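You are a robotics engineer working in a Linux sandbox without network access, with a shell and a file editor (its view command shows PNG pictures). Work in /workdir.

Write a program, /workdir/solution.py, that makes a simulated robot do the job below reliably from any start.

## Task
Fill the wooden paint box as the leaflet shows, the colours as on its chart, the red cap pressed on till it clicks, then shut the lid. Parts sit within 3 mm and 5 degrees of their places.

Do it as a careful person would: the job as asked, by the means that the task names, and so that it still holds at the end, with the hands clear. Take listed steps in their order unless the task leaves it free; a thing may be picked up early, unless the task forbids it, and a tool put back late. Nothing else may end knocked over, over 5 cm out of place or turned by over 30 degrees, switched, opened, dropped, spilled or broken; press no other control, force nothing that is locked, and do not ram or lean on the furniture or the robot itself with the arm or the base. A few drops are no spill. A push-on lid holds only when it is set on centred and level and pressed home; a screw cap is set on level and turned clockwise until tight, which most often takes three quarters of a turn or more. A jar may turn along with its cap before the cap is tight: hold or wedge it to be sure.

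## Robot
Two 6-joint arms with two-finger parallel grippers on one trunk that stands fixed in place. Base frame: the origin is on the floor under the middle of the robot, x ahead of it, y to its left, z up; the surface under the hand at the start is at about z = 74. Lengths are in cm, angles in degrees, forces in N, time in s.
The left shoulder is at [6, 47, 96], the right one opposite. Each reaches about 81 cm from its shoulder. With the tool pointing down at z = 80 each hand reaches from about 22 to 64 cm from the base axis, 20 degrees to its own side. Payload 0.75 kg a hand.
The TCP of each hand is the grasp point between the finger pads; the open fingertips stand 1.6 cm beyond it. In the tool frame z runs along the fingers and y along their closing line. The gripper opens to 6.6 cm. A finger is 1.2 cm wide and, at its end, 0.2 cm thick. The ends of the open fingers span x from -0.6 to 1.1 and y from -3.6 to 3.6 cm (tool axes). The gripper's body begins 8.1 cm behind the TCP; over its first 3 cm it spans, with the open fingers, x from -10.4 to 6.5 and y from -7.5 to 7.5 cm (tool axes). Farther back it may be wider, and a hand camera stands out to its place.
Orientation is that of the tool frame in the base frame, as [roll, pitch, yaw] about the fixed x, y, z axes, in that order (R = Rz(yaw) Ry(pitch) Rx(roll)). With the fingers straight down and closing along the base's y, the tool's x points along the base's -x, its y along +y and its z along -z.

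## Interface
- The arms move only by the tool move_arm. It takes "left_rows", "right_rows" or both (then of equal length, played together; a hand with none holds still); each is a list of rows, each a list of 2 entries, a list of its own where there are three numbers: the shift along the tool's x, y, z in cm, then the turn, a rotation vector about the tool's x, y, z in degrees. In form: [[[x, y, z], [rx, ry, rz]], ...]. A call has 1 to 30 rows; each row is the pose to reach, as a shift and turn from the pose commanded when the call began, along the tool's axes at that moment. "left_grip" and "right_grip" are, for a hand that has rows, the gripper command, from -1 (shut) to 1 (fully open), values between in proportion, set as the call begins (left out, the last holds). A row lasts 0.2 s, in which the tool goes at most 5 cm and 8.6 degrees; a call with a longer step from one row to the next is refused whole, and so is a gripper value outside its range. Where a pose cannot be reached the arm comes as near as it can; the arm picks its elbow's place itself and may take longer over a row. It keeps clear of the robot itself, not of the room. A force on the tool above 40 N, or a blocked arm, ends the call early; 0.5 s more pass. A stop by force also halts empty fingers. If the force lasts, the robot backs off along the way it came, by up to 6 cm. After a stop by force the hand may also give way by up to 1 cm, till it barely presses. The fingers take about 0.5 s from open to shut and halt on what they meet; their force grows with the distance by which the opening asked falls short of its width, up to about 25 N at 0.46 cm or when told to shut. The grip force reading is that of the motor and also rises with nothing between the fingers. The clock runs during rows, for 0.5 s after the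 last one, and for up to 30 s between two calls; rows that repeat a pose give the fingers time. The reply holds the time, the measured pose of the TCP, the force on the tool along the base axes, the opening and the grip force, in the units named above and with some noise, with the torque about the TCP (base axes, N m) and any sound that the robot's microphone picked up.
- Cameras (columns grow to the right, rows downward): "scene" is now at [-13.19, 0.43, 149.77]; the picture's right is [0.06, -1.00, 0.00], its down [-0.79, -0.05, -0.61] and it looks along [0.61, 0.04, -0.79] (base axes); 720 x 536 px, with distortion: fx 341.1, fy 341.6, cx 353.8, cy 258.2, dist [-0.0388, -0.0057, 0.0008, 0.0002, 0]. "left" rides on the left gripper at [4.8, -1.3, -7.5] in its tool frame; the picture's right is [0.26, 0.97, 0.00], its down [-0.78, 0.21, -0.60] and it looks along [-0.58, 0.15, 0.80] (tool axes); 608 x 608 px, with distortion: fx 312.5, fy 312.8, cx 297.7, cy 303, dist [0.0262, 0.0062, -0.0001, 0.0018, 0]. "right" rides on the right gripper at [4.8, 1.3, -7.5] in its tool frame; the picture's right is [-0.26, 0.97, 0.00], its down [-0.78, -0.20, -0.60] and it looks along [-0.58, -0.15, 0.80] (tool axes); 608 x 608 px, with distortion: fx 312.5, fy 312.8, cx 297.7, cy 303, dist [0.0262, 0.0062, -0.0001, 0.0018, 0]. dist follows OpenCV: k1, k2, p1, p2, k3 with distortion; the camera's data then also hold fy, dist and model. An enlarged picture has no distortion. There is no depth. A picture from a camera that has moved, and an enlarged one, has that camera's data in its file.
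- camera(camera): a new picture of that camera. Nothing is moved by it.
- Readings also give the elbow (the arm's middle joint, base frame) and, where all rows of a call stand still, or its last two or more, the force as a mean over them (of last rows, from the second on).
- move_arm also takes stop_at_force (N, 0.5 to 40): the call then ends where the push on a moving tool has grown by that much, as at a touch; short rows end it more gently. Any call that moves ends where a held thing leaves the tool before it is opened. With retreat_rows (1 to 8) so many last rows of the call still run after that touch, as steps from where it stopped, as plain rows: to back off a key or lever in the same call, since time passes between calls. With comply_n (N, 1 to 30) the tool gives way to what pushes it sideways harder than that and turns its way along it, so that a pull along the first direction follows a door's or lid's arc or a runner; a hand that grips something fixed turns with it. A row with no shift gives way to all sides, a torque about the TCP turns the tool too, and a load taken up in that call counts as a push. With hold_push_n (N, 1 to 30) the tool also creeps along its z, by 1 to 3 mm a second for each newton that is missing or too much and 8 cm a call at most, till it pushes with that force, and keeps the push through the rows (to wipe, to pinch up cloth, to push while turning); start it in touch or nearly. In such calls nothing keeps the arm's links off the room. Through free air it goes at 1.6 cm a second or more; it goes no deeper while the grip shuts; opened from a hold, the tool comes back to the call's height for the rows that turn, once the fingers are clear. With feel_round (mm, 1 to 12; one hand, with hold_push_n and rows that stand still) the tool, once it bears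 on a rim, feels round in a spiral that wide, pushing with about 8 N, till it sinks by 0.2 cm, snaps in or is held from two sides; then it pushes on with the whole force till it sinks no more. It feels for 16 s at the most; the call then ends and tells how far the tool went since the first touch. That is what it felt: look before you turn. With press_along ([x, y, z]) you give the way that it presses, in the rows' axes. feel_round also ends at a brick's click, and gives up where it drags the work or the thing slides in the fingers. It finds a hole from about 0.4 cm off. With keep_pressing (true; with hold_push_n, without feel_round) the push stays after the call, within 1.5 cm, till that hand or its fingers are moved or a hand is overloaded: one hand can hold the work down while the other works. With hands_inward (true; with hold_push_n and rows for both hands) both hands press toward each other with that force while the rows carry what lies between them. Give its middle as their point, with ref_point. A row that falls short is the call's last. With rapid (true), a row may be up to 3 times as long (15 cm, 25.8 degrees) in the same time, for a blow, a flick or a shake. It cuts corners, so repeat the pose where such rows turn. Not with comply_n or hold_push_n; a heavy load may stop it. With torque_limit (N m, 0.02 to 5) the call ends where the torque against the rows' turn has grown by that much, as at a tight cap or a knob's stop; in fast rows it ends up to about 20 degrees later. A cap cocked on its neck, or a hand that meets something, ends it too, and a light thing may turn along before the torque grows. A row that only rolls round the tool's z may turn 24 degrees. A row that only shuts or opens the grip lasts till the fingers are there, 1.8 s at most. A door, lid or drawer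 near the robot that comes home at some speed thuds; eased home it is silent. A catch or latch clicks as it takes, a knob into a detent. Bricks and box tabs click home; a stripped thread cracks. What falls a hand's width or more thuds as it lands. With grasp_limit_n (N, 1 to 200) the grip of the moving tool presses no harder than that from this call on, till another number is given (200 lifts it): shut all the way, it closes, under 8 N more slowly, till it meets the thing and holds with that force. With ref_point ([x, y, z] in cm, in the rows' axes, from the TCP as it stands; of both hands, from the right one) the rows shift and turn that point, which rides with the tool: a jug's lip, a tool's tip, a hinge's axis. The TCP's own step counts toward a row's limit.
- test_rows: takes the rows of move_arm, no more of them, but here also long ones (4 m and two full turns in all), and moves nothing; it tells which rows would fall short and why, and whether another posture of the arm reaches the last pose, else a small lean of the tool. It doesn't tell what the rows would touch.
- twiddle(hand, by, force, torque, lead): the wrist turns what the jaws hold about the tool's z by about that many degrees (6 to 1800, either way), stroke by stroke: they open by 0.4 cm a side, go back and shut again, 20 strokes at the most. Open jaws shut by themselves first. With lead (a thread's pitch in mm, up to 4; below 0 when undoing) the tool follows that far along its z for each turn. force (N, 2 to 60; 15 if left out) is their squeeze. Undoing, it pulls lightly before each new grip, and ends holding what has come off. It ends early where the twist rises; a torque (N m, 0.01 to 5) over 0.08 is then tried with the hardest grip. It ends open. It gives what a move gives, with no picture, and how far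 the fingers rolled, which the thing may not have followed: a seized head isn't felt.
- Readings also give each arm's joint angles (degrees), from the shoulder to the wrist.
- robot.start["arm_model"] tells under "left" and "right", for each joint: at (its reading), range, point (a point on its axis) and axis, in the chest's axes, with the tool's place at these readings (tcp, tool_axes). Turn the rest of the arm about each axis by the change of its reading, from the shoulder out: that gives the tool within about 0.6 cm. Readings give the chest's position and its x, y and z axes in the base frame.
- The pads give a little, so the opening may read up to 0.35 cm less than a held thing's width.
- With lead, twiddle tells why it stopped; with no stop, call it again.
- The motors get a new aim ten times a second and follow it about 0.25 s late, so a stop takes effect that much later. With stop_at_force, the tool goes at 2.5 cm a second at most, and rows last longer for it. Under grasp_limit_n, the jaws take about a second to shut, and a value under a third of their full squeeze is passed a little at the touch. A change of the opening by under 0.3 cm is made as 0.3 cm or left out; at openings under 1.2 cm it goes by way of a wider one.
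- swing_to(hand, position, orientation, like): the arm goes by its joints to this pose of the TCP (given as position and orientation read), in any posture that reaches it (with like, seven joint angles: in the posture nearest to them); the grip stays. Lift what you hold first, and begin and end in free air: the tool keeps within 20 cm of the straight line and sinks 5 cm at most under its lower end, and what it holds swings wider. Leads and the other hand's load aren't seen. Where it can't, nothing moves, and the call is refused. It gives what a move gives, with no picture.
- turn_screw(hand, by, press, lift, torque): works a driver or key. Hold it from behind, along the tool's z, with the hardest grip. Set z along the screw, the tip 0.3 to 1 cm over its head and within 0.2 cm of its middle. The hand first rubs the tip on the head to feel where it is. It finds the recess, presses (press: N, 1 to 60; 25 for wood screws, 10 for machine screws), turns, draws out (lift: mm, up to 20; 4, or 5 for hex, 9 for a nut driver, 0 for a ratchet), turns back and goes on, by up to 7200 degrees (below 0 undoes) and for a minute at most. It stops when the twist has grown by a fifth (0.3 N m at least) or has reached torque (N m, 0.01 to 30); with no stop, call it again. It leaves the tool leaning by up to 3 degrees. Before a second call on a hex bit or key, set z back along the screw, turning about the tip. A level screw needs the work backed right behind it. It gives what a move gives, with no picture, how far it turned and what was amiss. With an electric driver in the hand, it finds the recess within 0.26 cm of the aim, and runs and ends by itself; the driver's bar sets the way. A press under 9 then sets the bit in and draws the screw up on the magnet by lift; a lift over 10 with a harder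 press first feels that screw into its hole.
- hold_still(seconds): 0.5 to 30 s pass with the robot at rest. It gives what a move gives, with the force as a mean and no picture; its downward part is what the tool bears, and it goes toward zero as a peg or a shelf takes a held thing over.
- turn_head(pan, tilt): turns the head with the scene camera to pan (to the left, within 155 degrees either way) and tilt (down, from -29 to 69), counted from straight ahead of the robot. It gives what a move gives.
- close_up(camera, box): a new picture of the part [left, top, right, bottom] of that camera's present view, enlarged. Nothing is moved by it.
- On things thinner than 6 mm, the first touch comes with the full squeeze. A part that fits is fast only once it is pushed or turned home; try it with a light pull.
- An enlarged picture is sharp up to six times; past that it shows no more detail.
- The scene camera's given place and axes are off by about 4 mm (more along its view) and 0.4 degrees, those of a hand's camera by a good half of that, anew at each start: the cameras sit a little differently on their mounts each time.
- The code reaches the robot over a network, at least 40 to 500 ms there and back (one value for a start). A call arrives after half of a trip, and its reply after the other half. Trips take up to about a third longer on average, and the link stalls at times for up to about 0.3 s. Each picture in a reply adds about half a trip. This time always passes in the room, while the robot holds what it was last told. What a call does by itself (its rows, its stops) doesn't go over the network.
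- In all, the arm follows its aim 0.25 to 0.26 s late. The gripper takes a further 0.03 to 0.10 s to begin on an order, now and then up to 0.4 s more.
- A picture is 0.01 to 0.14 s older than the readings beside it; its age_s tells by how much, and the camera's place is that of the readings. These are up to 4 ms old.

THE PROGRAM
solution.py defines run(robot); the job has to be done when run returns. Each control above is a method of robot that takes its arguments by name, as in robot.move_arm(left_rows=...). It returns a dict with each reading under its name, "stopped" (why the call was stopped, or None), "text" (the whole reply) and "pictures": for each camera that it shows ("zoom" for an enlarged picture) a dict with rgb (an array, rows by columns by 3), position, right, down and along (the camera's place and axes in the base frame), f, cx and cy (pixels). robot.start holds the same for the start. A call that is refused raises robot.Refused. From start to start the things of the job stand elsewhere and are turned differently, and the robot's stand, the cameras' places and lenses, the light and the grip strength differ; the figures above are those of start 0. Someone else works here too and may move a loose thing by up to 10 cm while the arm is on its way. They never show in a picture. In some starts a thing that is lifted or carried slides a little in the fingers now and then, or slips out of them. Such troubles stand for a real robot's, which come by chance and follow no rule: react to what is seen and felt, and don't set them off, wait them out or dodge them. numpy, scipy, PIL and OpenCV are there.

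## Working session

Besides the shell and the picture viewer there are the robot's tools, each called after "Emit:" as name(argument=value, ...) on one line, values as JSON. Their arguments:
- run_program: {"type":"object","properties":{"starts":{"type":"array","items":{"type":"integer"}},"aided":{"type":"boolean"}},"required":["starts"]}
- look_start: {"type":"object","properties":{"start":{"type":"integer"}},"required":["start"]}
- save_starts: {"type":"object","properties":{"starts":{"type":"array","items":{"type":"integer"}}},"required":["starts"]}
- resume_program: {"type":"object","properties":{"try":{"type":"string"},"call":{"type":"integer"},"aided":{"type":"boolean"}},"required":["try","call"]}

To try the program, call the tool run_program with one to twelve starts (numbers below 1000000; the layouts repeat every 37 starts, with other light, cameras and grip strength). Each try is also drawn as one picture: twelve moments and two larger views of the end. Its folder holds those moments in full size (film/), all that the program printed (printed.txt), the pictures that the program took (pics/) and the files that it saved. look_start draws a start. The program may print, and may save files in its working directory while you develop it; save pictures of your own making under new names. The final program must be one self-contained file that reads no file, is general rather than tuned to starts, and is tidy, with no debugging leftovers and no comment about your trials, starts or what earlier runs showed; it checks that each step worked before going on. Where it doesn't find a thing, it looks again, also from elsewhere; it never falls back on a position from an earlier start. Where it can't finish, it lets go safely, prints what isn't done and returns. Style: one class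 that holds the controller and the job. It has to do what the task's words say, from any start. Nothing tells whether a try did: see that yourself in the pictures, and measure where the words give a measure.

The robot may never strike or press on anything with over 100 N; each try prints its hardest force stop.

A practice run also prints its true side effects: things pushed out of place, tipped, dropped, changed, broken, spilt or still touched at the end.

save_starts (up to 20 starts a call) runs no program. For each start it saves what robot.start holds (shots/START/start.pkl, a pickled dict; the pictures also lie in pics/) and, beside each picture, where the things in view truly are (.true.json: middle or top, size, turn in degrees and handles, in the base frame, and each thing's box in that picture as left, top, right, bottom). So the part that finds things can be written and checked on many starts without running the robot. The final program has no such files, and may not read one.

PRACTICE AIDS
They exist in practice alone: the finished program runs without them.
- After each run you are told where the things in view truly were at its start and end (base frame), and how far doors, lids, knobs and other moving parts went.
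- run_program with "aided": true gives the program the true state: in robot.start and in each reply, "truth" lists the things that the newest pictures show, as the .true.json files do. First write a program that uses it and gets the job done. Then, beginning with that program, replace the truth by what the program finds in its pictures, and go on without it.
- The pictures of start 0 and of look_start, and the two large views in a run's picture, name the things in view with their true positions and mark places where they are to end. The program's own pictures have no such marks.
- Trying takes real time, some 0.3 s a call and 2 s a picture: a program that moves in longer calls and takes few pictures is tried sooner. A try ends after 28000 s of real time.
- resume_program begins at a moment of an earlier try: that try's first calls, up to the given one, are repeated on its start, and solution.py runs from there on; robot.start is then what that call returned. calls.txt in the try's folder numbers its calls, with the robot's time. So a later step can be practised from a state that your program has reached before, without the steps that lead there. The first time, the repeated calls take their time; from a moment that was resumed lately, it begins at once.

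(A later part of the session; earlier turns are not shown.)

```bash
cd /workdir; cat src/00_head.py src/10_geom.py src/20_fit.py
```

```text
"""Fills the wooden paint box as its leaflet shows, and shuts the lid.

Lengths are in cm and angles in degrees. A pose is a 4 x 4 matrix. The box's frame lies in the
middle of its deck, x to the right as seen from the front, y toward the hinge. A part's frame lies
in the middle of its underside, with the axes that the box has once the part is in its pocket.
"""
from itertools import product
from types import SimpleNamespace as Record

import cv2
import numpy as np
from scipy.optimize import least_squares, linear_sum_assignment
from scipy.spatial.transform import Rotation

X, Y, Z = np.eye(3)
ATTEMPTS = 8

# The arms.
SHOULDER = {'left': np.array([6., 47., 96.]), 'right': np.array([6., -47., 96.])}
SENSE = {'left': -1, 'right': 1}
UPPER_ARM, ELBOW_OFFSET, FOREARM, HAND = 30.0, 5.96, 30.0, 19.97
JOINT_RANGE = np.array([[-120, 120], [-100, 69], [22, 172], [-120, 120], [12, 122], [-170, 170]])
STIFFNESS = np.array([4300, 26500, 22700, 1000, 3700, 1000])
MOST_TRIM = np.array([6, 2, 2, 7, 3, 7])
FULL_OPENING = 6.6
TIP = np.array([0.25, 0, 1.6])
HANDS = ('left', 'right')
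ERROR_SPREAD = np.repeat([1.5, 1, 1, 4, 4, 5, 0.7, 0.4, 0.15, 0.3], [1, 1, 1, 1, 1, 1, 3, 3, 3, 3])
PLINTH_FRONT, PLINTH_TOP = 17.4, 83.4
EASY_REACH = 58.0
STRETCHED = 50.0

# The box.
TABLE, BOARD = 74.0, 74.8
BENCH_MIDDLE = np.array([45., 0., TABLE])
BOX_LENGTH, BOX_WIDTH, BOX_HEIGHT = 27.0, 15.0, 1.7
DECK = TABLE + BOX_HEIGHT
POCKET_DEPTH, NECK_HEIGHT = 0.8, 0.5
LID_OPEN, LID_DEPTH = 112.0, 2.5
TAB, TAB_WIDTH = (0, -15.9, 1.1), 3.2
COLOURS = ['yellow', 'orange', 'red', 'pink', 'purple', 'blue',
           'teal', 'green', 'beige', 'brown', 'grey', 'black']
ORDER = COLOURS + ['pot', 'pad', 'dish', 'cap', 'vial', 'brush']
POCKETS = {name: (-11.3 + 2.9 * (i % 6), 4.35 - 5.3 * (i // 6), 2.5, 3.9)
           for i, name in enumerate(COLOURS)}
POCKETS.update(dish=(9.1, 4.35, 6.7, 3.9), pad=(11.2, -0.95, 2.7, 3.9), pot=(7.0, -0.95, 3.3, 3.3),
               vial=(9.0, -5.55, 6.4, 1.95), brush=(-4.5, -5.55, 15.8, 1.35))
FINGER_RECESS = (-4.5, -5.55, 3.6, 3.1)


def turn(axis, degrees=1.0):
    """Rotation matrix about an axis whose length scales the angle."""
    return cv2.Rodrigues(np.radians(np.asarray(axis, float) * degrees))[0]


def rotvec(R):
    return Rotation.from_matrix(R[:3, :3]).as_rotvec(degrees=True)


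def pose(p=(0, 0, 0), R=np.eye(3)):
    T = np.eye(4)
    T[:3, :3], T[:3, 3] = R[:3, :3], p
    return T


def flat(x, y, z, yaw=0.0):
    return pose((x, y, z), turn(Z, yaw))


def inv(T):
    return pose(-T[:3, :3].T @ T[:3, 3], T[:3, :3].T)


def carry(T, points):
    return np.asarray(points, float) @ T[:3, :3].T + T[:3, 3]


def yaw_of(T):
    return np.degrees(np.arctan2(T[1, 0] - T[0, 1], T[0, 0] + T[1, 1]))


def tilt_of(T):
    return np.degrees(np.arccos(np.clip(T[2, 2], -1, 1)))


def wrap(degrees, period=360.0):
    return (degrees + period / 2) % period - period / 2


def norm(v):
    return np.linalg.norm(v, axis=-1)


def unit(v):
    return v / np.maximum(norm(v), 1e-9)[..., None]


def blend(A, B, share):
    """The pose that lies this share of the way from A to B."""
    return pose(A[:3, 3] + share * (B[:3, 3] - A[:3, 3]),
                A[:3, :3] @ turn(rotvec(inv(A) @ B), share))


def leaning(azimuth, lean):
    """Tool axes: fingers down, the wrist leaning toward the azimuth with the camera under it."""
    return turn(Z, azimuth) @ turn(X, 180) @ turn(Y, -lean)


def raised(T, height):
    return flat(0, 0, height) @ T


def about(point, R):
    """The turn R about a point."""
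    return pose(point - R @ np.asarray(point, float), R)


def between(A, B, step=3.0, degrees=6.0):
    """Evenly spaced poses that lead from A to B."""
    count = int(max(norm(B[:3, 3] - A[:3, 3]) / step, norm(rotvec(inv(A) @ B)) / degrees)) + 1
    return [blend(A, B, i / count) for i in range(1, count)] + [B]


def sweep(A, B, via, spin):
    """Poses from A to B that turn about the vertical, by spin more than they must, and pass a spot."""
    R = B[:3, :3] @ A[:3, :3].T
    yaw = yaw_of(R)
    rest = rotvec(turn(Z, -yaw) @ R)
    a, b = A[:3, 3], B[:3, 3]
    bend = 0 * Z if via is None else np.r_[via - (a + b)[:2] / 2, 0]
    count = int(max((norm(b - a) + 2.5 * norm(bend)) / 3, (abs(yaw + spin) + norm(rest)) / 6.5)) + 1
    return [pose(a + s * (b - a) + 4 * s * (1 - s) * bend, turn(Z, s * (yaw + spin)) @ turn(rest, s) @ A[:3, :3])
            for s in np.arange(1, count + 1) / count]


def shift_between(A, B, radius=10.0):
    """How far apart two poses put the points of a thing of this radius."""
    return norm(A[:3, 3] - B[:3, 3]) + radius * np.radians(norm(rotvec(inv(A) @ B)))


def hull_points(size):
    """Points on the surface of a block that stands on the origin."""
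    axes = [np.linspace(-length / 2, length / 2, int(length / 1.5) + 2) for length in size]
    return np.stack(np.meshgrid(*axes), -1).reshape(-1, 3) + size[2] / 2 * Z


def twisted(twist):
    """The pose that a small twist (shift, turn in radians) leads to."""
    v, w = twist[:3], twist[3:]
    return pose(v + np.cross(w, v) / 2 + np.cross(w, np.cross(w, v)) / 6, turn(np.degrees(w)))


def forward(hand, q):
    """Pose of the TCP at these six joint angles."""
    s = SENSE[hand]
    upper = turn(Z, s * q[0]) @ turn(Y, q[1])
    fore = upper @ turn(Y, q[2])
    tool = fore @ turn(Z, s * q[3]) @ turn(Y, q[4]) @ turn(Z, s * q[5])
    return pose(SHOULDER[hand] + upper @ [ELBOW_OFFSET, 0, UPPER_ARM] + FOREARM * fore[:, 2]
                + HAND * tool[:, 2], tool)


def backward(hand, T):
    """Joint angles for a pose of the TCP; beyond its reach the arm is stretched out."""
    s = SENSE[hand]
    wrist = T[:3, 3] - HAND * T[:3, 2] - SHOULDER[hand]
    upper, reach = np.hypot(UPPER_ARM, ELBOW_OFFSET), np.sqrt(wrist @ wrist)
    offset = np.degrees(np.arctan2(ELBOW_OFFSET, UPPER_ARM))
    bend, rise, slope = np.degrees(np.arccos(np.clip(
        [(reach ** 2 - upper ** 2 - FOREARM ** 2) / (2 * upper * FOREARM),
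         (reach ** 2 + upper ** 2 - FOREARM ** 2) / (2 * upper * reach), wrist[2] / reach], -1, 1)))
    azimuth = np.degrees(np.arctan2(wrist[1], wrist[0]))
    q2, q3 = slope - rise - offset, bend + offset
    M = (turn(Z, azimuth) @ turn(Y, q2 + q3)).T @ T[:3, :3]
    q4, q5, q6 = np.degrees(np.arctan2([M[1, 2], np.hypot(M[0, 2], M[1, 2]), M[2, 1]],
                                       [M[0, 2], M[2, 2], -M[2, 0]]))
    return np.array([s * azimuth, q2, q3, s * q4, q5, s * q6])


def drawn_in(hand, T):
    """The pose, drawn level toward the shoulder as far as is needed to reach it with ease."""
    wrist = T[:3, 3] - HAND * T[:3, 2] - SHOULDER[hand]
    excess = norm(wrist[:2]) - np.sqrt(EASY_REACH ** 2 - wrist[2] ** 2)
    return pose(-max(excess, 0) * unit(wrist * (1, 1, 0))) @ T


def forearm_points(hand, q):
    """Points along the underside of the forearm."""
    upper = turn(Z, SENSE[hand] * q[0]) @ turn(Y, q[1])
    along = (upper @ turn(Y, q[2]))[:, 2]
    return SHOULDER[hand] + upper @ [ELBOW_OFFSET, 0, UPPER_ARM] + np.outer(np.arange(10, 31, 2.5), along) - 3.5 * Z


def slack(q):
    """By how many degrees the joint angles lie inside their working ranges."""
    return min((q - JOINT_RANGE[:, 0]).min(), (JOINT_RANGE[:, 1] - q).min())


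def droop(q):
    """By how much the soft joints settle below their aim, and how wide their friction's band is."""
    load = 0.61 * np.sin(np.radians(q[1] + 11)) + 0.4 * np.sin(np.radians(q[1] + q[2]))
    return (np.array([0, 1.45 * load, 0.55, 0, 0, 0]),
            np.array([0.2, 0.15 + 0.6 * abs(load), 0.3, 0.15, 0.12, 0.15]))


def give(hand, q, force):
    """By how much the soft joints give when the fingertips push with a force."""
    here = carry(forward(hand, q), TIP)
    levers = np.array([carry(forward(hand, q + step), TIP) - here for step in 0.1 * np.eye(6)]) / np.radians(0.1)
    return np.degrees(levers @ force / STIFFNESS)


def true_pose(hand, errors, q):
    """Where the tool truly is at these readings, given the errors of the joints, base and hand."""
    return base_error(errors) @ forward(hand, q + errors[:6]) @ pose(errors[12:15], turn(errors[15:]))


def true_angles(hand, errors, T):
    """The joint readings at which the tool truly has this pose."""
    return backward(hand, inv(base_error(errors)) @ T @ inv(pose(errors[12:15], turn(errors[15:])))) - errors[:6]


def base_error(errors):
    return pose(errors[6:9]) @ about(BENCH_MIDDLE, turn(errors[9:12]))


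def gap(points, blocks):
    """The least distance of the points from blocks (pose, size) that stand on their poses."""
    least = np.inf
    for T, size in blocks:
        half = np.asarray(size) / 2
        out = np.abs((points - T[:3, 3]) @ T[:3, :3] - half * Z) - half
        least = min(least, (norm(np.maximum(out, 0)) + np.minimum(out.max(1), 0)).min())
    return least


def view_of(picture):
    """A picture with its lens and with the camera's pose as it is read."""
    axes = np.column_stack([picture['right'], picture['down'], picture['along']])
    return Record(image=np.asarray(picture['rgb'], np.float32),
                  pose=pose(picture['position'], Rotation.from_matrix(axes).as_matrix()),
                  focal=np.array([picture['f'], picture.get('fy', picture['f'])]),
                  centre=np.array([picture['cx'], picture['cy']]),
                  dist=np.asarray(picture.get('dist', np.zeros(5)), float))


def project(view, points):
    """Pixels of points that are given in the camera's frame."""
    depth = np.maximum(points[..., 2], 0.2)
    x, y = np.clip(points[..., 0] / depth, -2, 2), np.clip(points[..., 1] / depth, -2, 2)
    k1, k2, p1, p2 = view.dist[:4]
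    r2 = np.minimum(x * x + y * y, 3.0)
    gain = 1 + k1 * r2 + k2 * r2 * r2
    return np.stack([x * gain + 2 * p1 * x * y + p2 * (r2 + 2 * x * x),
                     y * gain + 2 * p2 * x * y + p1 * (r2 + 2 * y * y)], -1) * view.focal + view.centre


def pixels(view, points):
    """Pixels of points that are given in the base frame."""
    return project(view, carry(inv(view.pose), points))


def sample(image, uv):
    uv = np.asarray(uv, np.float32)
    return cv2.remap(image, uv[..., 0], uv[..., 1], cv2.INTER_LINEAR, borderMode=cv2.BORDER_REPLICATE)


def inside(view, uv, border=3):
    height, width = view.image.shape[:2]
    return ((uv >= border) & (uv < np.array([width, height]) - border - 1)).all(-1)


def line(a, b, lighter=(0, 0, 0), step=0.25, gap=0.15):
    """Samples along an edge: rows of place, direction and the side that looks lighter, if known."""
    a, b = np.asarray(a, float), np.asarray(b, float)
    length = norm(b - a)
    shares = np.linspace(gap, length - gap, max(2, int(length / step))) / length
    rest = np.tile(np.r_[(b - a) / length, lighter], (len(shares), 1))
    return np.column_stack([a + shares[:, None] * (b - a), rest])


def outline(corners, z, outward=0, **spacing):
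    """Edges of a level anticlockwise polygon; outward is 1 if it is lighter outside, -1 if inside."""
    corners = [np.array([x, y, z]) for x, y in corners]
    return np.vstack([line(a, b, outward * np.cross(unit(b - a), Z), **spacing)
                      for a, b in zip(corners, corners[1:] + corners[:1])])


def rectangle(x, y, length, width):
    return [(x + i * length / 2, y + j * width / 2) for i, j in ((-1, -1), (1, -1), (1, 1), (-1, 1))]


def ring(x, y, z, radius, outward=0, count=40):
    a = np.arange(count) * 2 * np.pi / count
    out = np.column_stack([np.cos(a), np.sin(a), 0 * a])
    return np.column_stack([radius * out + [x, y, z], np.cross(Z, out), outward * out])


def moved(T, edges):
    return np.column_stack([carry(T, edges[:, :3]), edges[:, 3:6] @ T[:3, :3].T, edges[:, 6:9] @ T[:3, :3].T])


def behind(points, eye, T, size, margin=0.0):
    """Which points are hidden from the eye by a block that stands on the pose T."""
    half = np.asarray(size) / 2
    a, b = carry(inv(T), eye) - half * Z, carry(inv(T), points) - half * Z
    way = np.where(np.abs(b - a) < 1e-9, 1e-9, b - a)
    t1, t2 = (-half - margin - a) / way, (half + margin - a) / way
    near, far = np.minimum(t1, t2).max(-1), np.maximum(t1, t2).min(-1)
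    return (near < far) & (near < 1) & (far > 0)


def freedom(frame, shifts, turns):
    """How far a thing may be off: shifts along and turns about a frame's axes, as twists (v, w)."""
    origin, axes = frame[:3, 3], frame[:3, :3].T
    twists = [np.r_[axis * s, 0, 0, 0] for axis, s in zip(axes, np.broadcast_to(shifts, 3)) if s]
    for axis, degrees in zip(axes, np.broadcast_to(turns, 3)):
        if degrees:
            w = axis * np.radians(degrees)
            twists.append(np.r_[np.cross(origin, w), w])
    return np.array(twists)


def edge_scan(view, T, edges, twists, reach, stride):
    """Contrast across each model edge, and how many pixels each twist moves that edge."""
    C = inv(view.pose) @ T
    points = carry(C, edges[:, :3])
    uv = project(view, points)

    def image_way(ways):
        return (project(view, points + 0.01 * ways @ C[:3, :3].T) - uv) / 0.01

    along = unit(image_way(edges[:, 3:6]))
    across = along[:, ::-1] * [1, -1]
    lighter = np.sign((image_way(edges[:, 6:9]) * across).sum(1))
    gain = np.column_stack([(image_way(t[:3] + np.cross(t[3:], edges[:, :3])) * across).sum(1)
                            for t in twists])
    offsets = np.arange(-reach - 1, reach + 2) * stride
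    spots = uv[:, None] + offsets[:, None] * across[:, None]
    image = cv2.GaussianBlur(view.image, (0, 0), 0.7 * stride)
    strip = sum(sample(image, spots + k * stride * along[:, None]) for k in (-2, -1, 0, 1, 2)) / 5
    slope = (strip[:, 2:] - strip[:, :-2]) / (strip[:, 1:-1].mean(2, keepdims=True) / 2 + 60)
    signed = slope.mean(2) * lighter[:, None]
    contrast = np.where(lighter[:, None] == 0, norm(slope) / np.sqrt(3), np.maximum(signed, -0.25 * signed))
    valid = inside(view, spots[:, 1:-1])
    if hasattr(view, 'hidden'):
        valid &= sample(view.hidden, spots[:, 1:-1]) < 0.5
    return contrast * valid, gain, valid[:, reach] & (points[:, 2] > 0.5)


def fit(view, guess, model, twists, search=True, weight=1.0):
    """Pose at which a model's edges lie on the picture's edges.

    model(eye) gives the edges that show from that place in its frame; twists, in that frame too,
    tell how far off the guess may be. The result tells the share of the edges that were met.
    """
    rng = np.random.default_rng(0)
    state = np.zeros(len(twists))
    result = Record(pose=guess, met=0.0, count=0, off=0.0, spread=np.inf)

    def scan(reach, stride):
        T = guess @ twisted(state @ twists)
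        edges = model(carry(inv(T), view.pose[:3, 3]))
        if len(edges) < 8:
            return None
        contrast, gain, shown = edge_scan(view, T, edges, twists, reach, stride)
        return (contrast[shown], gain[shown], edges[shown]) if shown.sum() >= 8 else None

    first = scan(2, 1)
    if first is None:
        return result
    span = np.percentile(norm(first[1]), 80)
    scale = 1.0
    while search and span * scale > 1.2:
        stride = max(1.0, span * scale / 10)
        found = scan(32, stride)
        if found is None:
            return result
        contrast, gain, _ = found
        keep = rng.permutation(len(gain))[:350]
        contrast, gain = contrast[keep], gain[keep] / stride
        score = (contrast / (contrast + 0.06)).astype(np.float32)
        rows = np.arange(len(gain))
        mean, root = np.zeros(len(state)), scale * np.eye(len(state))
        for blur in (2.5, 2.0, 1.5, 1.2, 1.0, 1.0):
            soft = cv2.GaussianBlur(score, (0, 0), blur, sigmaY=0.01)
            soft = np.pad(soft - soft.mean(1, keepdims=True), ((0, 0), (1, 1)))
            tries = mean + rng.standard_normal((1500, len(state))) @ root.T
            total = soft[rows, np.clip(np.rint(tries @ gain.T).astype(int) + 33, 0, 66)].sum(1)
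            best = tries[np.argsort(0.4 * ((tries + state) ** 2).sum(1) - total)[:40]]
            mean = best[:12].mean(0)
            root = np.linalg.cholesky(1.3 * np.cov(best.T).reshape(len(state), -1) + 1e-5 * np.eye(len(state)))
        state = state + mean
        scale *= 0.3
    for reach, limit in ((6, 4.0), (4, 2.5), (3, 1.6), (3, 1.3)):
        found = scan(reach, 1)
        if found is None:
            return result
        contrast, gain, edges = found
        rows, steps = np.arange(len(gain)), np.arange(1 - reach, reach)
        middle = contrast[:, 1:-1]
        peaks = middle * ((middle >= contrast[:, :-2]) & (middle > contrast[:, 2:]) & (contrast[:, :-2] > 0))
        k = (np.sqrt(peaks) * np.exp(-0.5 * (steps / limit) ** 2)).argmax(1)
        before, peak, after = contrast[rows, k], contrast[rows, k + 1], contrast[rows, k + 2]
        miss = steps[k] + np.clip(0.5 * (before - after) / np.minimum(before - 2 * peak + after, -1e-6), -1, 1)
        trust = np.clip((peaks[rows, k] - 0.015) / 0.06, 0, 1)
        change = np.zeros(len(state))
        for _ in range(5):
            rest = miss - gain @ change
            w = weight * trust / (1 + (2.5 * rest / limit) ** 2) ** 2
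            normal = gain.T @ (gain * w[:, None]) + np.eye(len(state))
            change = np.linalg.solve(normal, gain.T @ (w * miss) - state)
        state = state + change
    met = (trust > 0.15) & (np.abs(rest) < 1.0)
    return Record(pose=guess @ twisted(state @ twists), met=met.mean(), count=int(met.sum()),
                  off=np.abs(state).max(), edges=edges, hit=met, rest=rest,
                  spread=np.sqrt(np.trace(twists[:, :3].T @ np.linalg.inv(normal) @ twists[:, :3])))


def best_fit(view, model, tries, enough):
    """The best of several fits from a guess with its twists; the first that meets enough edges will do."""
    best = None
    for guess, twists in tries:
        found = fit(view, guess, model, twists)
        best = found if best is None or found.met > best.met + 0.03 else best
        if best.met > enough:
            break
    return best


def plan_view(view, area, z, scale):
    """A picture redrawn from above on a level plane: its points, its colours and what shows."""
    xs, ys = np.arange(area[0], area[1], 1 / scale), np.arange(area[2], area[3], 1 / scale)
    points = np.stack(np.broadcast_arrays(xs[:, None], ys, float(z)), -1)
    uv = pixels(view, points)
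    density = view.focal[0] / norm(points.mean((0, 1)) - view.pose[:3, 3]) / scale
    shown = inside(view, uv)
    if hasattr(view, 'hidden'):
        shown &= sample(view.hidden, uv) < 0.5
    return points, sample(cv2.GaussianBlur(view.image, (0, 0), 0.3 + 0.35 * density), uv), shown


def edge_maps(image, shown):
    """For 16 directions, how well each spot fits an edge that is lighter that way, then any edge."""
    level = np.log(image + 30)
    dx, dy = (cv2.Sobel(level, cv2.CV_32F, i, 1 - i).transpose(2, 0, 1).copy() / 4 for i in (0, 1))
    slopes = [dx * float(np.cos(a)) + dy * float(np.sin(a)) for a in np.arange(8) * np.pi / 8]
    sizes = [np.sqrt((slope * slope).sum(0)) for slope in slopes]
    signed, plain = [], []
    for k in range(16):
        across, along = sizes[k % 8], sizes[(k + 4) % 8]
        scale = shown / (across + along + 0.25)
        signed.append((np.maximum(slopes[k % 8].sum(0) * (0.58 if k < 8 else -0.58), 0) - along / 2) * scale)
        plain.append((across - along) * scale)
    return [cv2.GaussianBlur(m, (0, 0), 0.7) for m in signed + plain]


def unlike(colours, colour):
    """How far colours are from one, with little weight on brightness."""
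    off = np.log(np.float32(30) + colours) - np.log(np.add(colour, 30, dtype=np.float32))
    return norm(off - 0.65 * off.mean(-1, keepdims=True))


def search(view, model, area, z, yaws, scale, count=3, marks=(), above=0.0):
    """Poses at the height z at which a model best matches the picture, the best first.

    marks are pairs of a point of the model and the colours that it may have.
    """
    eye, level = view.pose[:3, 3], z + above
    middle = np.array([(area[0] + area[1]) / 2, (area[2] + area[3]) / 2, z])

    def shadow(points):
        return (eye + (points - eye) * ((level - eye[2]) / (points[:, 2:] - eye[2])) - middle)[:, :2] * scale

    templates = []
    for yaw in yaws:
        T = flat(*middle, yaw)
        edges = moved(T, model(carry(inv(T), eye)))
        spots = shadow(edges[:, :3])
        across = (shadow(edges[:, :3] + 0.01 * edges[:, 3:6]) - spots)[:, ::-1] * [1, -1]
        lighter = np.sign(((shadow(edges[:, :3] + 0.01 * edges[:, 6:]) - spots) * across).sum(1))
        way = np.rint(np.arctan2(across[:, 1], across[:, 0]) * 8 / np.pi) + 8 * (lighter < 0)
        rows = [np.column_stack([spots, way % 16 + 16 * (lighter == 0)])]
        rows += [np.c_[shadow(carry(T, [point])), 32 + k] for k, (point, _) in enumerate(marks)]
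        templates.append(np.rint(np.vstack(rows)).astype(int))
    border = max(np.abs(t[:, :2]).max(initial=0) for t in templates) + 1
    points, image, shown = plan_view(view, np.add(area, np.array([-1, 1, -1, 1]) * border / scale), level, scale)
    maps = edge_maps(image, shown)
    for _, colours in marks:
        likely = np.exp(-(np.min([unlike(image, colour) for colour in colours], 0) / 0.4) ** 2)
        maps.append(cv2.GaussianBlur(np.where(shown, 0.25 + 0.75 * likely, 0.5), (0, 0), 0.15 * scale))
    core = np.s_[border:-border, border:-border]
    rows, columns = shown[core].shape
    scores = np.zeros((len(yaws), rows, columns), np.float32)
    for score, template in zip(scores, templates):
        for i, j, k in template + [border, border, 0]:
            (np.add if k < 32 else np.multiply)(score, maps[k][i:i + rows, j:j + columns], out=score)
        score /= max(len(template), 20)
    best, found = scores.max(0), []
    for _ in range(count):
        i, j = np.unravel_index(best.argmax(), best.shape)
        found.append(Record(pose=flat(*points[core][i, j, :2], z, yaws[scores[:, i, j].argmax()]), score=best[i, j], view=view))
        cv2.circle(best, (int(j), int(i)), int(2 * scale), -1, -1)
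    return found
```

```bash
cd /workdir; cat src/30_models.py src/40_parts.py
```

```text
def lid_frame(angle):
    """The lid's frame in the box's: on the hinge, y toward the back of the shut lid, z its top."""
    return pose((0, BOX_WIDTH / 2, 0), turn(X, -angle))


def pocket_outlines():
    """Corners of the straight-sided pockets."""
    shapes = {name: rectangle(*POCKETS[name]) for name in POCKETS if name not in ('pot', 'brush')}
    a, b, c, d = rectangle(*POCKETS['brush'])
    e, f, g, h = rectangle(*FINGER_RECESS)
    shapes['brush'] = [a, (e[0], a[1]), e, f, (f[0], a[1]), b, c, (g[0], c[1]), g, h, (h[0], c[1]), d]
    return shapes


def deck_edges(eye, filled=(), step=0.25):
    """The edges of the box's lower half that show from the eye, but for the filled pockets' rims."""
    edges = [outline(corners, 0, 1, step=step) for name, corners in pocket_outlines().items()
             if name not in filled]
    if 'pot' not in filled:
        edges.append(ring(*POCKETS['pot'][:2], 0, POCKETS['pot'][2] / 2, 1, int(10 / step)))
    rim = outline(rectangle(0, 0, BOX_LENGTH, BOX_WIDTH), 0, -1, step=step)
    edges = np.vstack(edges + [rim[rim[:, 1] < BOX_WIDTH / 2 - 0.1]])
    lid = lid_frame(LID_OPEN) @ pose((0, -BOX_WIDTH / 2, 0))
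    return edges[~behind(edges[:, :3], eye, lid, (BOX_LENGTH, BOX_WIDTH, LID_DEPTH), 0.1)]


def box_blocks(box, angle=LID_OPEN):
    """The box's lower half and its lid as blocks."""
    return [(box @ pose((0, 0, -BOX_HEIGHT)), (BOX_LENGTH, BOX_WIDTH, BOX_HEIGHT)),
            (box @ lid_frame(angle) @ pose((0, -BOX_WIDTH / 2, 0)), (BOX_LENGTH, BOX_WIDTH + 0.6, LID_DEPTH))]


def lid_walls(box, angle):
    """The hollow lid as blocks: its panel, its front wall and its side walls."""
    lid = box @ lid_frame(angle) @ pose((0, -BOX_WIDTH / 2, 0))
    sides = [(lid @ pose((side * BOX_LENGTH / 2, 0, 0)), (1.6, BOX_WIDTH, LID_DEPTH)) for side in (-1, 1)]
    return sides + [(lid @ pose((0, 0, LID_DEPTH - 0.8)), (BOX_LENGTH, BOX_WIDTH, 1.2)),
                    (lid @ pose((0, -BOX_WIDTH / 2 - 0.2, 0)), (BOX_LENGTH, 2.0, LID_DEPTH))]


def tab_hold(angle, azimuth, lean):
    """The tool's pose in the box's frame that pinches the lid's tab, the wrist leaning to the front."""
    R = leaning(azimuth, lean if azimuth == 270 else -lean)
    return tips_at(carry(lid_frame(angle), TAB), R) @ pose(0.55 * Z)


def plinth():
    """The block that the arms stand on."""
    return pose((PLINTH_FRONT - 40, 0, PLINTH_TOP - 20)), (80, 200, 20)


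def finger_section(back, opening, side):
    """Corners of a finger's cross-section this far behind its tip, in the tool frame."""
    inner, outer = opening / 2 + 0.09 * back, opening / 2 + 0.14 + 0.44 * back
    low, high = TIP[0] - 0.5 - 0.35 * back, TIP[0] + 0.5 + 0.2 * back
    return np.array([[x, side * y, TIP[2] - back] for x, y in ((low, inner), (high, inner), (high, outer), (low, outer))])


def finger_edges(eye):
    """The outline of the open fingers' ends as the hand's camera sees it."""
    edges = []
    for side in (-1, 1):
        tip, root = finger_section(0, FULL_OPENING, side), finger_section(3.2, FULL_OPENING, side)
        edges += [line(tip[2], root[2], step=0.1), line(tip[0], root[0], step=0.1), line(tip[0], tip[1], step=0.05)]
    return np.vstack(edges)


def gripper_points(opening):
    """Points on the fingers and points on the gripper's body, in the tool frame."""
    sections = [finger_section(back, opening, side) for side in (-1, 1) for back in (0, 0.4, 0.8, 1.3, 2, 3, 4.5, 6.5)]
    fingers = np.vstack(sections + [(s + np.roll(s, 1, 0)) / 2 for s in sections])

    def grid(xs, ys, zs):
        return np.stack(np.meshgrid(xs, ys, zs), -1).reshape(-1, 3)

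    return fingers, np.vstack([grid(np.linspace(-3.3, 3.3, 5), np.linspace(-7.5, 7.5, 7), [-8.1, -9.6, -11]),
                               grid([-10.4, -8, -5.5], [-2.5, 0, 2.5], [-10, -13, -15.5]),
                               grid([4, 6.5], [-2.6, 0, 2.6], [-7, -9.5]),
                               grid([-3.5, 3.5], [-3.5, 0, 3.5], [-13.5, -16, -18.5, -21, -23.5])])


def finger_shapes(tool, opening):
    """The corners of the convex pieces that the fingers are made of."""
    shapes = []
    for side in (-1, 1):
        shapes.append(np.vstack([finger_section(back, opening, side) for back in (0, 7.5)]))
        shapes.append([[x, side * (opening / 2 + y), z] for x in (-1, 2.3) for y in (1.2, 4) for z in (-3.4, -6)])
    return [carry(tool, shape) for shape in shapes]


def mask_of(view, shapes):
    """Where convex shapes hide the picture."""
    mask = np.zeros(view.image.shape[:2], np.float32)
    for points in shapes:
        hull = cv2.convexHull(pixels(view, points).astype(np.float32))
        cv2.fillConvexPoly(mask, np.rint(hull).astype(np.int32), 1.0)
    return cv2.dilate(mask, np.ones((2 * int(1 + view.focal[0] / 300) + 1,) * 2, np.uint8))


def pinches():
    """Where the fingers can take hold of the empty box: the tips' place, the azimuths, the span."""
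    sites = [((POCKETS[name][0], POCKETS[name][1]), (90, -90), 3.3) for name in COLOURS[1:5] + COLOURS[7:11]]
    sites += [((-11.575, y), (90, -90), 3.85) for y in (4.35, -0.95)]
    return sites + [((POCKETS[name][0], -5.2), (0, 180), 4.6) for name in COLOURS[6:] + ['pad']]


def tips_at(point, R):
    """The tool's pose with these axes that has its fingertips at the point."""
    return pose(point, R) @ pose(-TIP)


def solid(profile, core=(0, 0), frame=np.eye(4), step=0.08, crease=0.6):
    """The edge model of a body whose level sections lie a radius outside a core rectangle.

    The profile runs from the underside's middle to the top's: rows of radius, height and the
    shade of the surface up to the next row (1 light, -1 dark, 0 either).
    """
    radius, height, shade = np.array(profile, float).T
    angles = np.radians(np.add.outer(np.arange(4) * 90, np.linspace(0, 90, 13)).ravel())
    out = np.column_stack([np.cos(angles), np.sin(angles), 0 * angles])
    centres = np.repeat([(i * core[0], j * core[1], 0) for i, j in ((1, 1), (-1, 1), (-1, -1), (1, -1))], 13, 0)
    corners = centres + radius[:, None, None] * out + height[:, None, None] * Z
    middle = unit(out + np.roll(out, -1, 0))
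    normals = unit(np.diff(height)[:, None, None] * middle - np.diff(radius)[:, None, None] * Z)
    shades = np.broadcast_to(shade[:-1, None, None], normals.shape)
    rings = [corners[1:-1], np.roll(corners, -1, 1)[1:-1], normals[:-1], normals[1:], shades[:-1], shades[1:]]
    ribs = [corners[:-1], corners[1:], np.roll(normals, 1, 1), normals, shades, shades]
    table = np.vstack([np.stack(edges, 2).reshape(-1, 6, 3) for edges in (rings, ribs)])
    ends = np.cumsum(norm(table[:, 1] - table[:, 0]))
    marks = np.arange(step / 2, ends[-1], step)
    index = np.searchsorted(ends, marks)
    start, end, normal1, normal2, shade1, shade2 = table[index].transpose(1, 0, 2)
    along = unit(end - start)
    points = end - (ends[index] - marks)[:, None] * along
    outward = unit(normal1 + normal2)
    marked = (shade1 != shade2)[:, 0] | ((normal1 * normal2).sum(1) < crease)
    onward = np.cross(outward, along) * np.sign(shade2 - shade1)

    def edges(eye):
        sight = unit(carry(inv(frame), eye) - points)
        front1, front2 = (normal1 * sight).sum(1) > 0, (normal2 * sight).sum(1) > 0
        lighter = np.where((front1 & front2)[:, None], onward, -outward * np.where(front1[:, None], shade1, shade2))
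        probes = points + np.array([0.3, 0.7, 1.2])[:, None, None] * sight
        hidden = (norm(np.maximum(np.abs(probes[..., :2]) - core, 0))
                  < np.interp(probes[..., 2], height, radius, 0, 0) - 0.05).any(0)
        shown = ((front1 != front2) | front1 & marked) & ~hidden
        return moved(frame, np.column_stack([points, along, lighter])[shown])

    return edges


def block(size, place, step):
    """The edge model of a block that stands on a place."""
    return solid([(0, 0, 0), (0.05, 0, 0), (0.05, size[2], 0), (0, size[2], 0)],
                 (size[0] / 2 - 0.05, size[1] / 2 - 0.05), pose(place), step)


LID_PIECES = (block((BOX_LENGTH, BOX_WIDTH, LID_DEPTH), (0, -BOX_WIDTH / 2, 0), 0.2),
              block((TAB_WIDTH, 1.2, 0.3), (0, -BOX_WIDTH - 0.6, 0.95), 0.1))


def lid_edges(eye):
    return np.vstack([piece(eye) for piece in LID_PIECES])


def lying(radius):
    """The frame of a round part that lies along x."""
    return pose(radius * Z, turn(Y, 90))


def with_wells(body):
    """The mixing dish's edges: its body's and the rims of its two oval wells."""
    well = ring(0, 0, 1.7, 1.0, count=60) * np.tile([1.36, 1.25, 1], 3)
    wells = np.vstack([moved(pose(x * X), well) for x in (-1.55, 1.55)])
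    return lambda eye: np.vstack([body(eye), wells])


PAINTS = dict(yellow=(248, 224, 62), orange=(235, 133, 56), red=(209, 63, 62), pink=(236, 152, 183),
              purple=(124, 78, 177), blue=(57, 82, 206), teal=(57, 173, 174), green=(84, 163, 72),
              beige=(220, 187, 148), brown=(124, 78, 57), grey=(150, 155, 163), black=(55, 54, 55))
WHITE, BLACK, STEEL, CREAM = [(235, 235, 235)], [(60, 60, 64)], [(70, 71, 75), (130, 132, 136)], [(240, 235, 215)]
FOAM, RED = [(235, 190, 95), (250, 220, 135)], [(240, 80, 80), (240, 130, 130)]
SQUARE, ROUND = (0, 90, 180, 270), range(0, 360, 30)
LEANS = np.arange(-135, 136, 7.5)
PAN = Record(size=(2.4, 3.8, 1.7), period=180, azimuths=SQUARE, pinch=1.25, force=200, bite=0.3, play=0.05,
             marks=[((0, y, 1.7), list(PAINTS.values())) for y in (-1, 1)],
             edges=solid([(0, 0, 0), (0.16, 0, 0), (0.16, 1.7, 1), (0.06, 1.7, -1), (0, 1.7, 0)], (1.04, 1.74)))
PARTS = dict.fromkeys(COLOURS, PAN)
PARTS['pot'] = Record(size=(3.2, 3.2, 2.0), period=30, azimuths=ROUND, pinch=0.85, force=200, bite=0.3, play=0.05,
                      marks=[((0, y, 2), STEEL) for y in (-0.6, 0.6)],
                      edges=solid([(0, 0, 0), (1.6, 0, 0), (1.6, 1.3, 0), (1.4, 1.3, 0), (1.4, 1.84, 0),
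                                   (1.29, 2, 0), (0, 2, 0)], crease=0.95))
PARTS['pad'] = Record(size=(2.6, 3.8, 1.9), period=180, azimuths=SQUARE, pinch=1.05, force=4, bite=0.45, play=0.05,
                      marks=[((0, y, 1.9), FOAM) for y in (-1.1, 0, 1.1)],
                      edges=solid([(0, 0, 0), (0.15, 0.04, 0), (0.26, 0.15, 0), (0.3, 0.3, 0), (0.3, 1.6, 0),
                                   (0.26, 1.75, 0), (0.15, 1.86, 0), (0, 1.9, 0), (-0.1, 1.9, 0)], (1.0, 1.6)))
PARTS['dish'] = Record(size=(6.6, 3.8, 1.7), period=180, azimuths=(0, 180), pinch=1.15, force=200, bite=0.3, play=0.05,
                       marks=[((x, y, 1.7), WHITE) for x, y in ((0, 1.3), (0, -1.3), (2.7, 1.3), (-2.7, -1.3))],
                       edges=with_wells(solid([(0, 0, 1), (0.03, 0, 1), (0.03, 1.7, 1), (0, 1.7, 1)], (3.27, 1.87))))
PARTS['cap'] = Record(size=(3.3, 3.3, 1.0), period=30, azimuths=ROUND, pinch=0.35, force=200, bite=0.3, play=0.05,
                      marks=[((x, y, 1), RED) for x, y in ((1, 0), (-0.5, 0.9), (-0.5, -0.9))],
                      edges=solid([(0, 0, 0), (1.655, 0, 0), (1.655, 0.92, 0), (1.56, 1.02, 0.1), (0, 1.02, 0)]))
PARTS['vial'] = Record(size=(6.0, 1.8, 1.8), period=360, azimuths=(0, 180), pinch=0.6, force=200, bite=0.55, play=0.2,
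                       marks=[((-1.6, 0, 1.7), CREAM), ((0, 0, 1.7), CREAM), ((2.4, 0, 1.7), BLACK + STEEL)],
                       edges=solid([(0, -3, 0), (0.79, -3, 0), (0.91, -2.85, 0), (0.92, -2.21, 1), (0.92, 0.61, 0),
                                    (0.9, 1.1, 0), (0.77, 1.69, -1), (0.89, 1.69, -1), (0.89, 2.93, -1), (0.82, 3, -1),
                                    (0, 3, 0)], frame=lying(0.9)))
PARTS['brush'] = Record(size=(15.4, 1.15, 1.15), period=360, azimuths=(0, 180), pinch=0.3, force=200, bite=0.65, play=0.2,
                        marks=[((-3, 0, 0.6), STEEL), ((2, 0, 0.6), STEEL), ((4, 0, 0.9), WHITE + CREAM),
                               ((6, 0, 0.6), [(95, 70, 62)])],
                        edges=solid([(0, -7.7, -1), (0.37, -7.7, -1), (0.52, -5, -1), (0.56, -2, -1), (0.58, 2.97, 1),
                                     (0.53, 5, -1), (0.5, 5.9, -1), (0.29, 6.8, -1), (0.03, 7.7, 0)],
                                    frame=lying(0.575), step=0.15))


def colours_at(view, T, marks):
    """The picture's colour at each of a part's marks."""
    patch = [(x, y, 0) for x, y in product((-0.15, 0, 0.15), repeat=2)]
    return np.median(sample(view.image, pixels(view, carry(T, [np.add(point, patch) for point, _ in marks]))), 1)


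def discord(view, T, marks):
    """How far the picture's colours are from those of a part's marks."""
    return np.mean([min(0.6, unlike(np.array(colours), seen).min())
                    for seen, (_, colours) in zip(colours_at(view, T, marks), marks)])


def leeway(part, shifts, tilt, yaw):
    """How far a part may be off, without the turn that a round one doesn't show."""
    turns = (tilt * (part.period != 360), tilt, yaw * (part.period != 30))
    return freedom(pose(part.size[2] / 2 * Z), shifts, turns)


def sightings(tiles, part, count, taken):
    """The likeliest places of parts of one shape in tiles (view, area), but for the taken spots."""
    yaws = np.arange(0, part.period, 30 if part.period == 30 else min(7.5, 45 / part.size[0]))
    guesses, found, taken = [], [], list(taken)
    for view, area in tiles:
        guesses += search(view, lambda eye: part.edges(eye)[::3], area, TABLE + 0.5, yaws, 6, count, part.marks, part.size[2])
    for guess in sorted(guesses, key=lambda guess: -guess.score):
        if len(found) < count and all(norm(guess.pose[:2, 3] - spot) > 2 for spot in taken):
            view = guess.view
            seen = fit(view, guess.pose, part.edges, leeway(part, (0.2, 0.2, 0.1), 0, 3))
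            if seen.met < 0.8:
                tilted = fit(view, seen.pose, part.edges, leeway(part, (0.2, 0.2, 0.1), 10, 5))
                seen = tilted if tilted.met > seen.met + 0.1 else seen
            seen.colour = colours_at(view, seen.pose, part.marks).mean(0)
            seen.merit = seen.met + guess.score - 1.5 * discord(view, seen.pose, part.marks)
            found.append(seen)
            taken.append(seen.pose[:2, 3])
    return found


def rolls_of(part, T):
    """The poses that look like T: a part that lies on its round side may be rolled."""
    if part.period != 360:
        return [T]
    across = unit(np.cross(Z, T[:3, 0]))
    middle = part.size[2] / 2 * Z
    level = pose(carry(T, middle), np.column_stack([T[:3, 0], across, np.cross(T[:3, 0], across)]))
    return [level @ pose(R=turn(X, roll)) @ pose(-middle) for roll in range(-30, 31, 6)]


def grasp_of(part, azimuth, lean):
    """The tool's pose in a part's frame."""
    return tips_at(part.pinch * Z, leaning(azimuth, lean))


def width_in(part, grasp):
    """How wide a part is between the fingers."""
    return part.size[0] if part.period == 30 else part.size[np.abs(grasp[:3, 1]).argmax()]


def seat_of(name):
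    """A part's pose in the box's frame once it is in its place."""
    if name == 'cap':
        return seat_of('pot') @ pose((PARTS['pot'].size[2] - NECK_HEIGHT) * Z)
    return pose((*POCKETS[name][:2], -POCKET_DEPTH))


def way_of(name, corner):
    """The level direction in which a part is pushed to find the side of its place."""
    way = np.array([corner[0], corner[1] * (PARTS[name].period != 360), 0.0])
    return unit(way) if PARTS[name].period == 30 else way


def entry(name, corner, shift, depth, share=1.0):
    """A part's pose in the box's frame on its way in: one corner low, and shifted toward its stop.

    A part's low corner finds the pocket's wall ahead of it; the cap's low side hooks over the neck.
    """
    part, way = PARTS[name], way_of(name, corner)
    size = np.array(part.size)
    low, full, rise = (-way, NECK_HEIGHT, 0.6) if name == 'cap' else (way, POCKET_DEPTH, part.bite + 0.1)
    tilt = turn(np.cross(Z, low * rise / size), np.degrees(share))
    return seat_of(name) @ pose(shift * way + (full - depth) * Z) @ about(low * size / 2, tilt)


def entry_stages(part):
    """The way in, as rows of shift, depth, share of the tilt, sideways push and downward push."""
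    stop = part.play + 0.07
    stages = [(-0.3, depth, 1, 0, 0) for depth in np.r_[np.arange(-0.1, part.bite - 0.05, 0.2), part.bite, part.bite]]
    stages += [(shift, part.bite, 1, push, 0) for shift, push in zip(np.linspace(-0.3, stop, 4)[1:], (0.3, 0.6, 0.9))]
    stages += stages[-1:] * 2
    stages += [(stop, part.bite + (POCKET_DEPTH - part.bite) * share, 1 - share, 0.9, 2.5 * share)
               for share in np.arange(1, 9) / 8]
    return stages + [(0.05, POCKET_DEPTH, 0, 0.5, 4), (0, POCKET_DEPTH, 0, 0, 4)]


def misfit(name, off):
    """How far a part that is off its seat by this pose lies beyond its play, or sticks up."""
    part = PARTS[name]
    rim = np.array(list(product((-0.5, 0.5), (-0.5, 0.5), [0]))) * part.size
    aside = carry(off, part.size[2] / 2 * Z)[:2]
    return max(np.abs(aside).max() - part.play, np.abs(carry(off, rim)[:, 2]).max() / 1.5)
```

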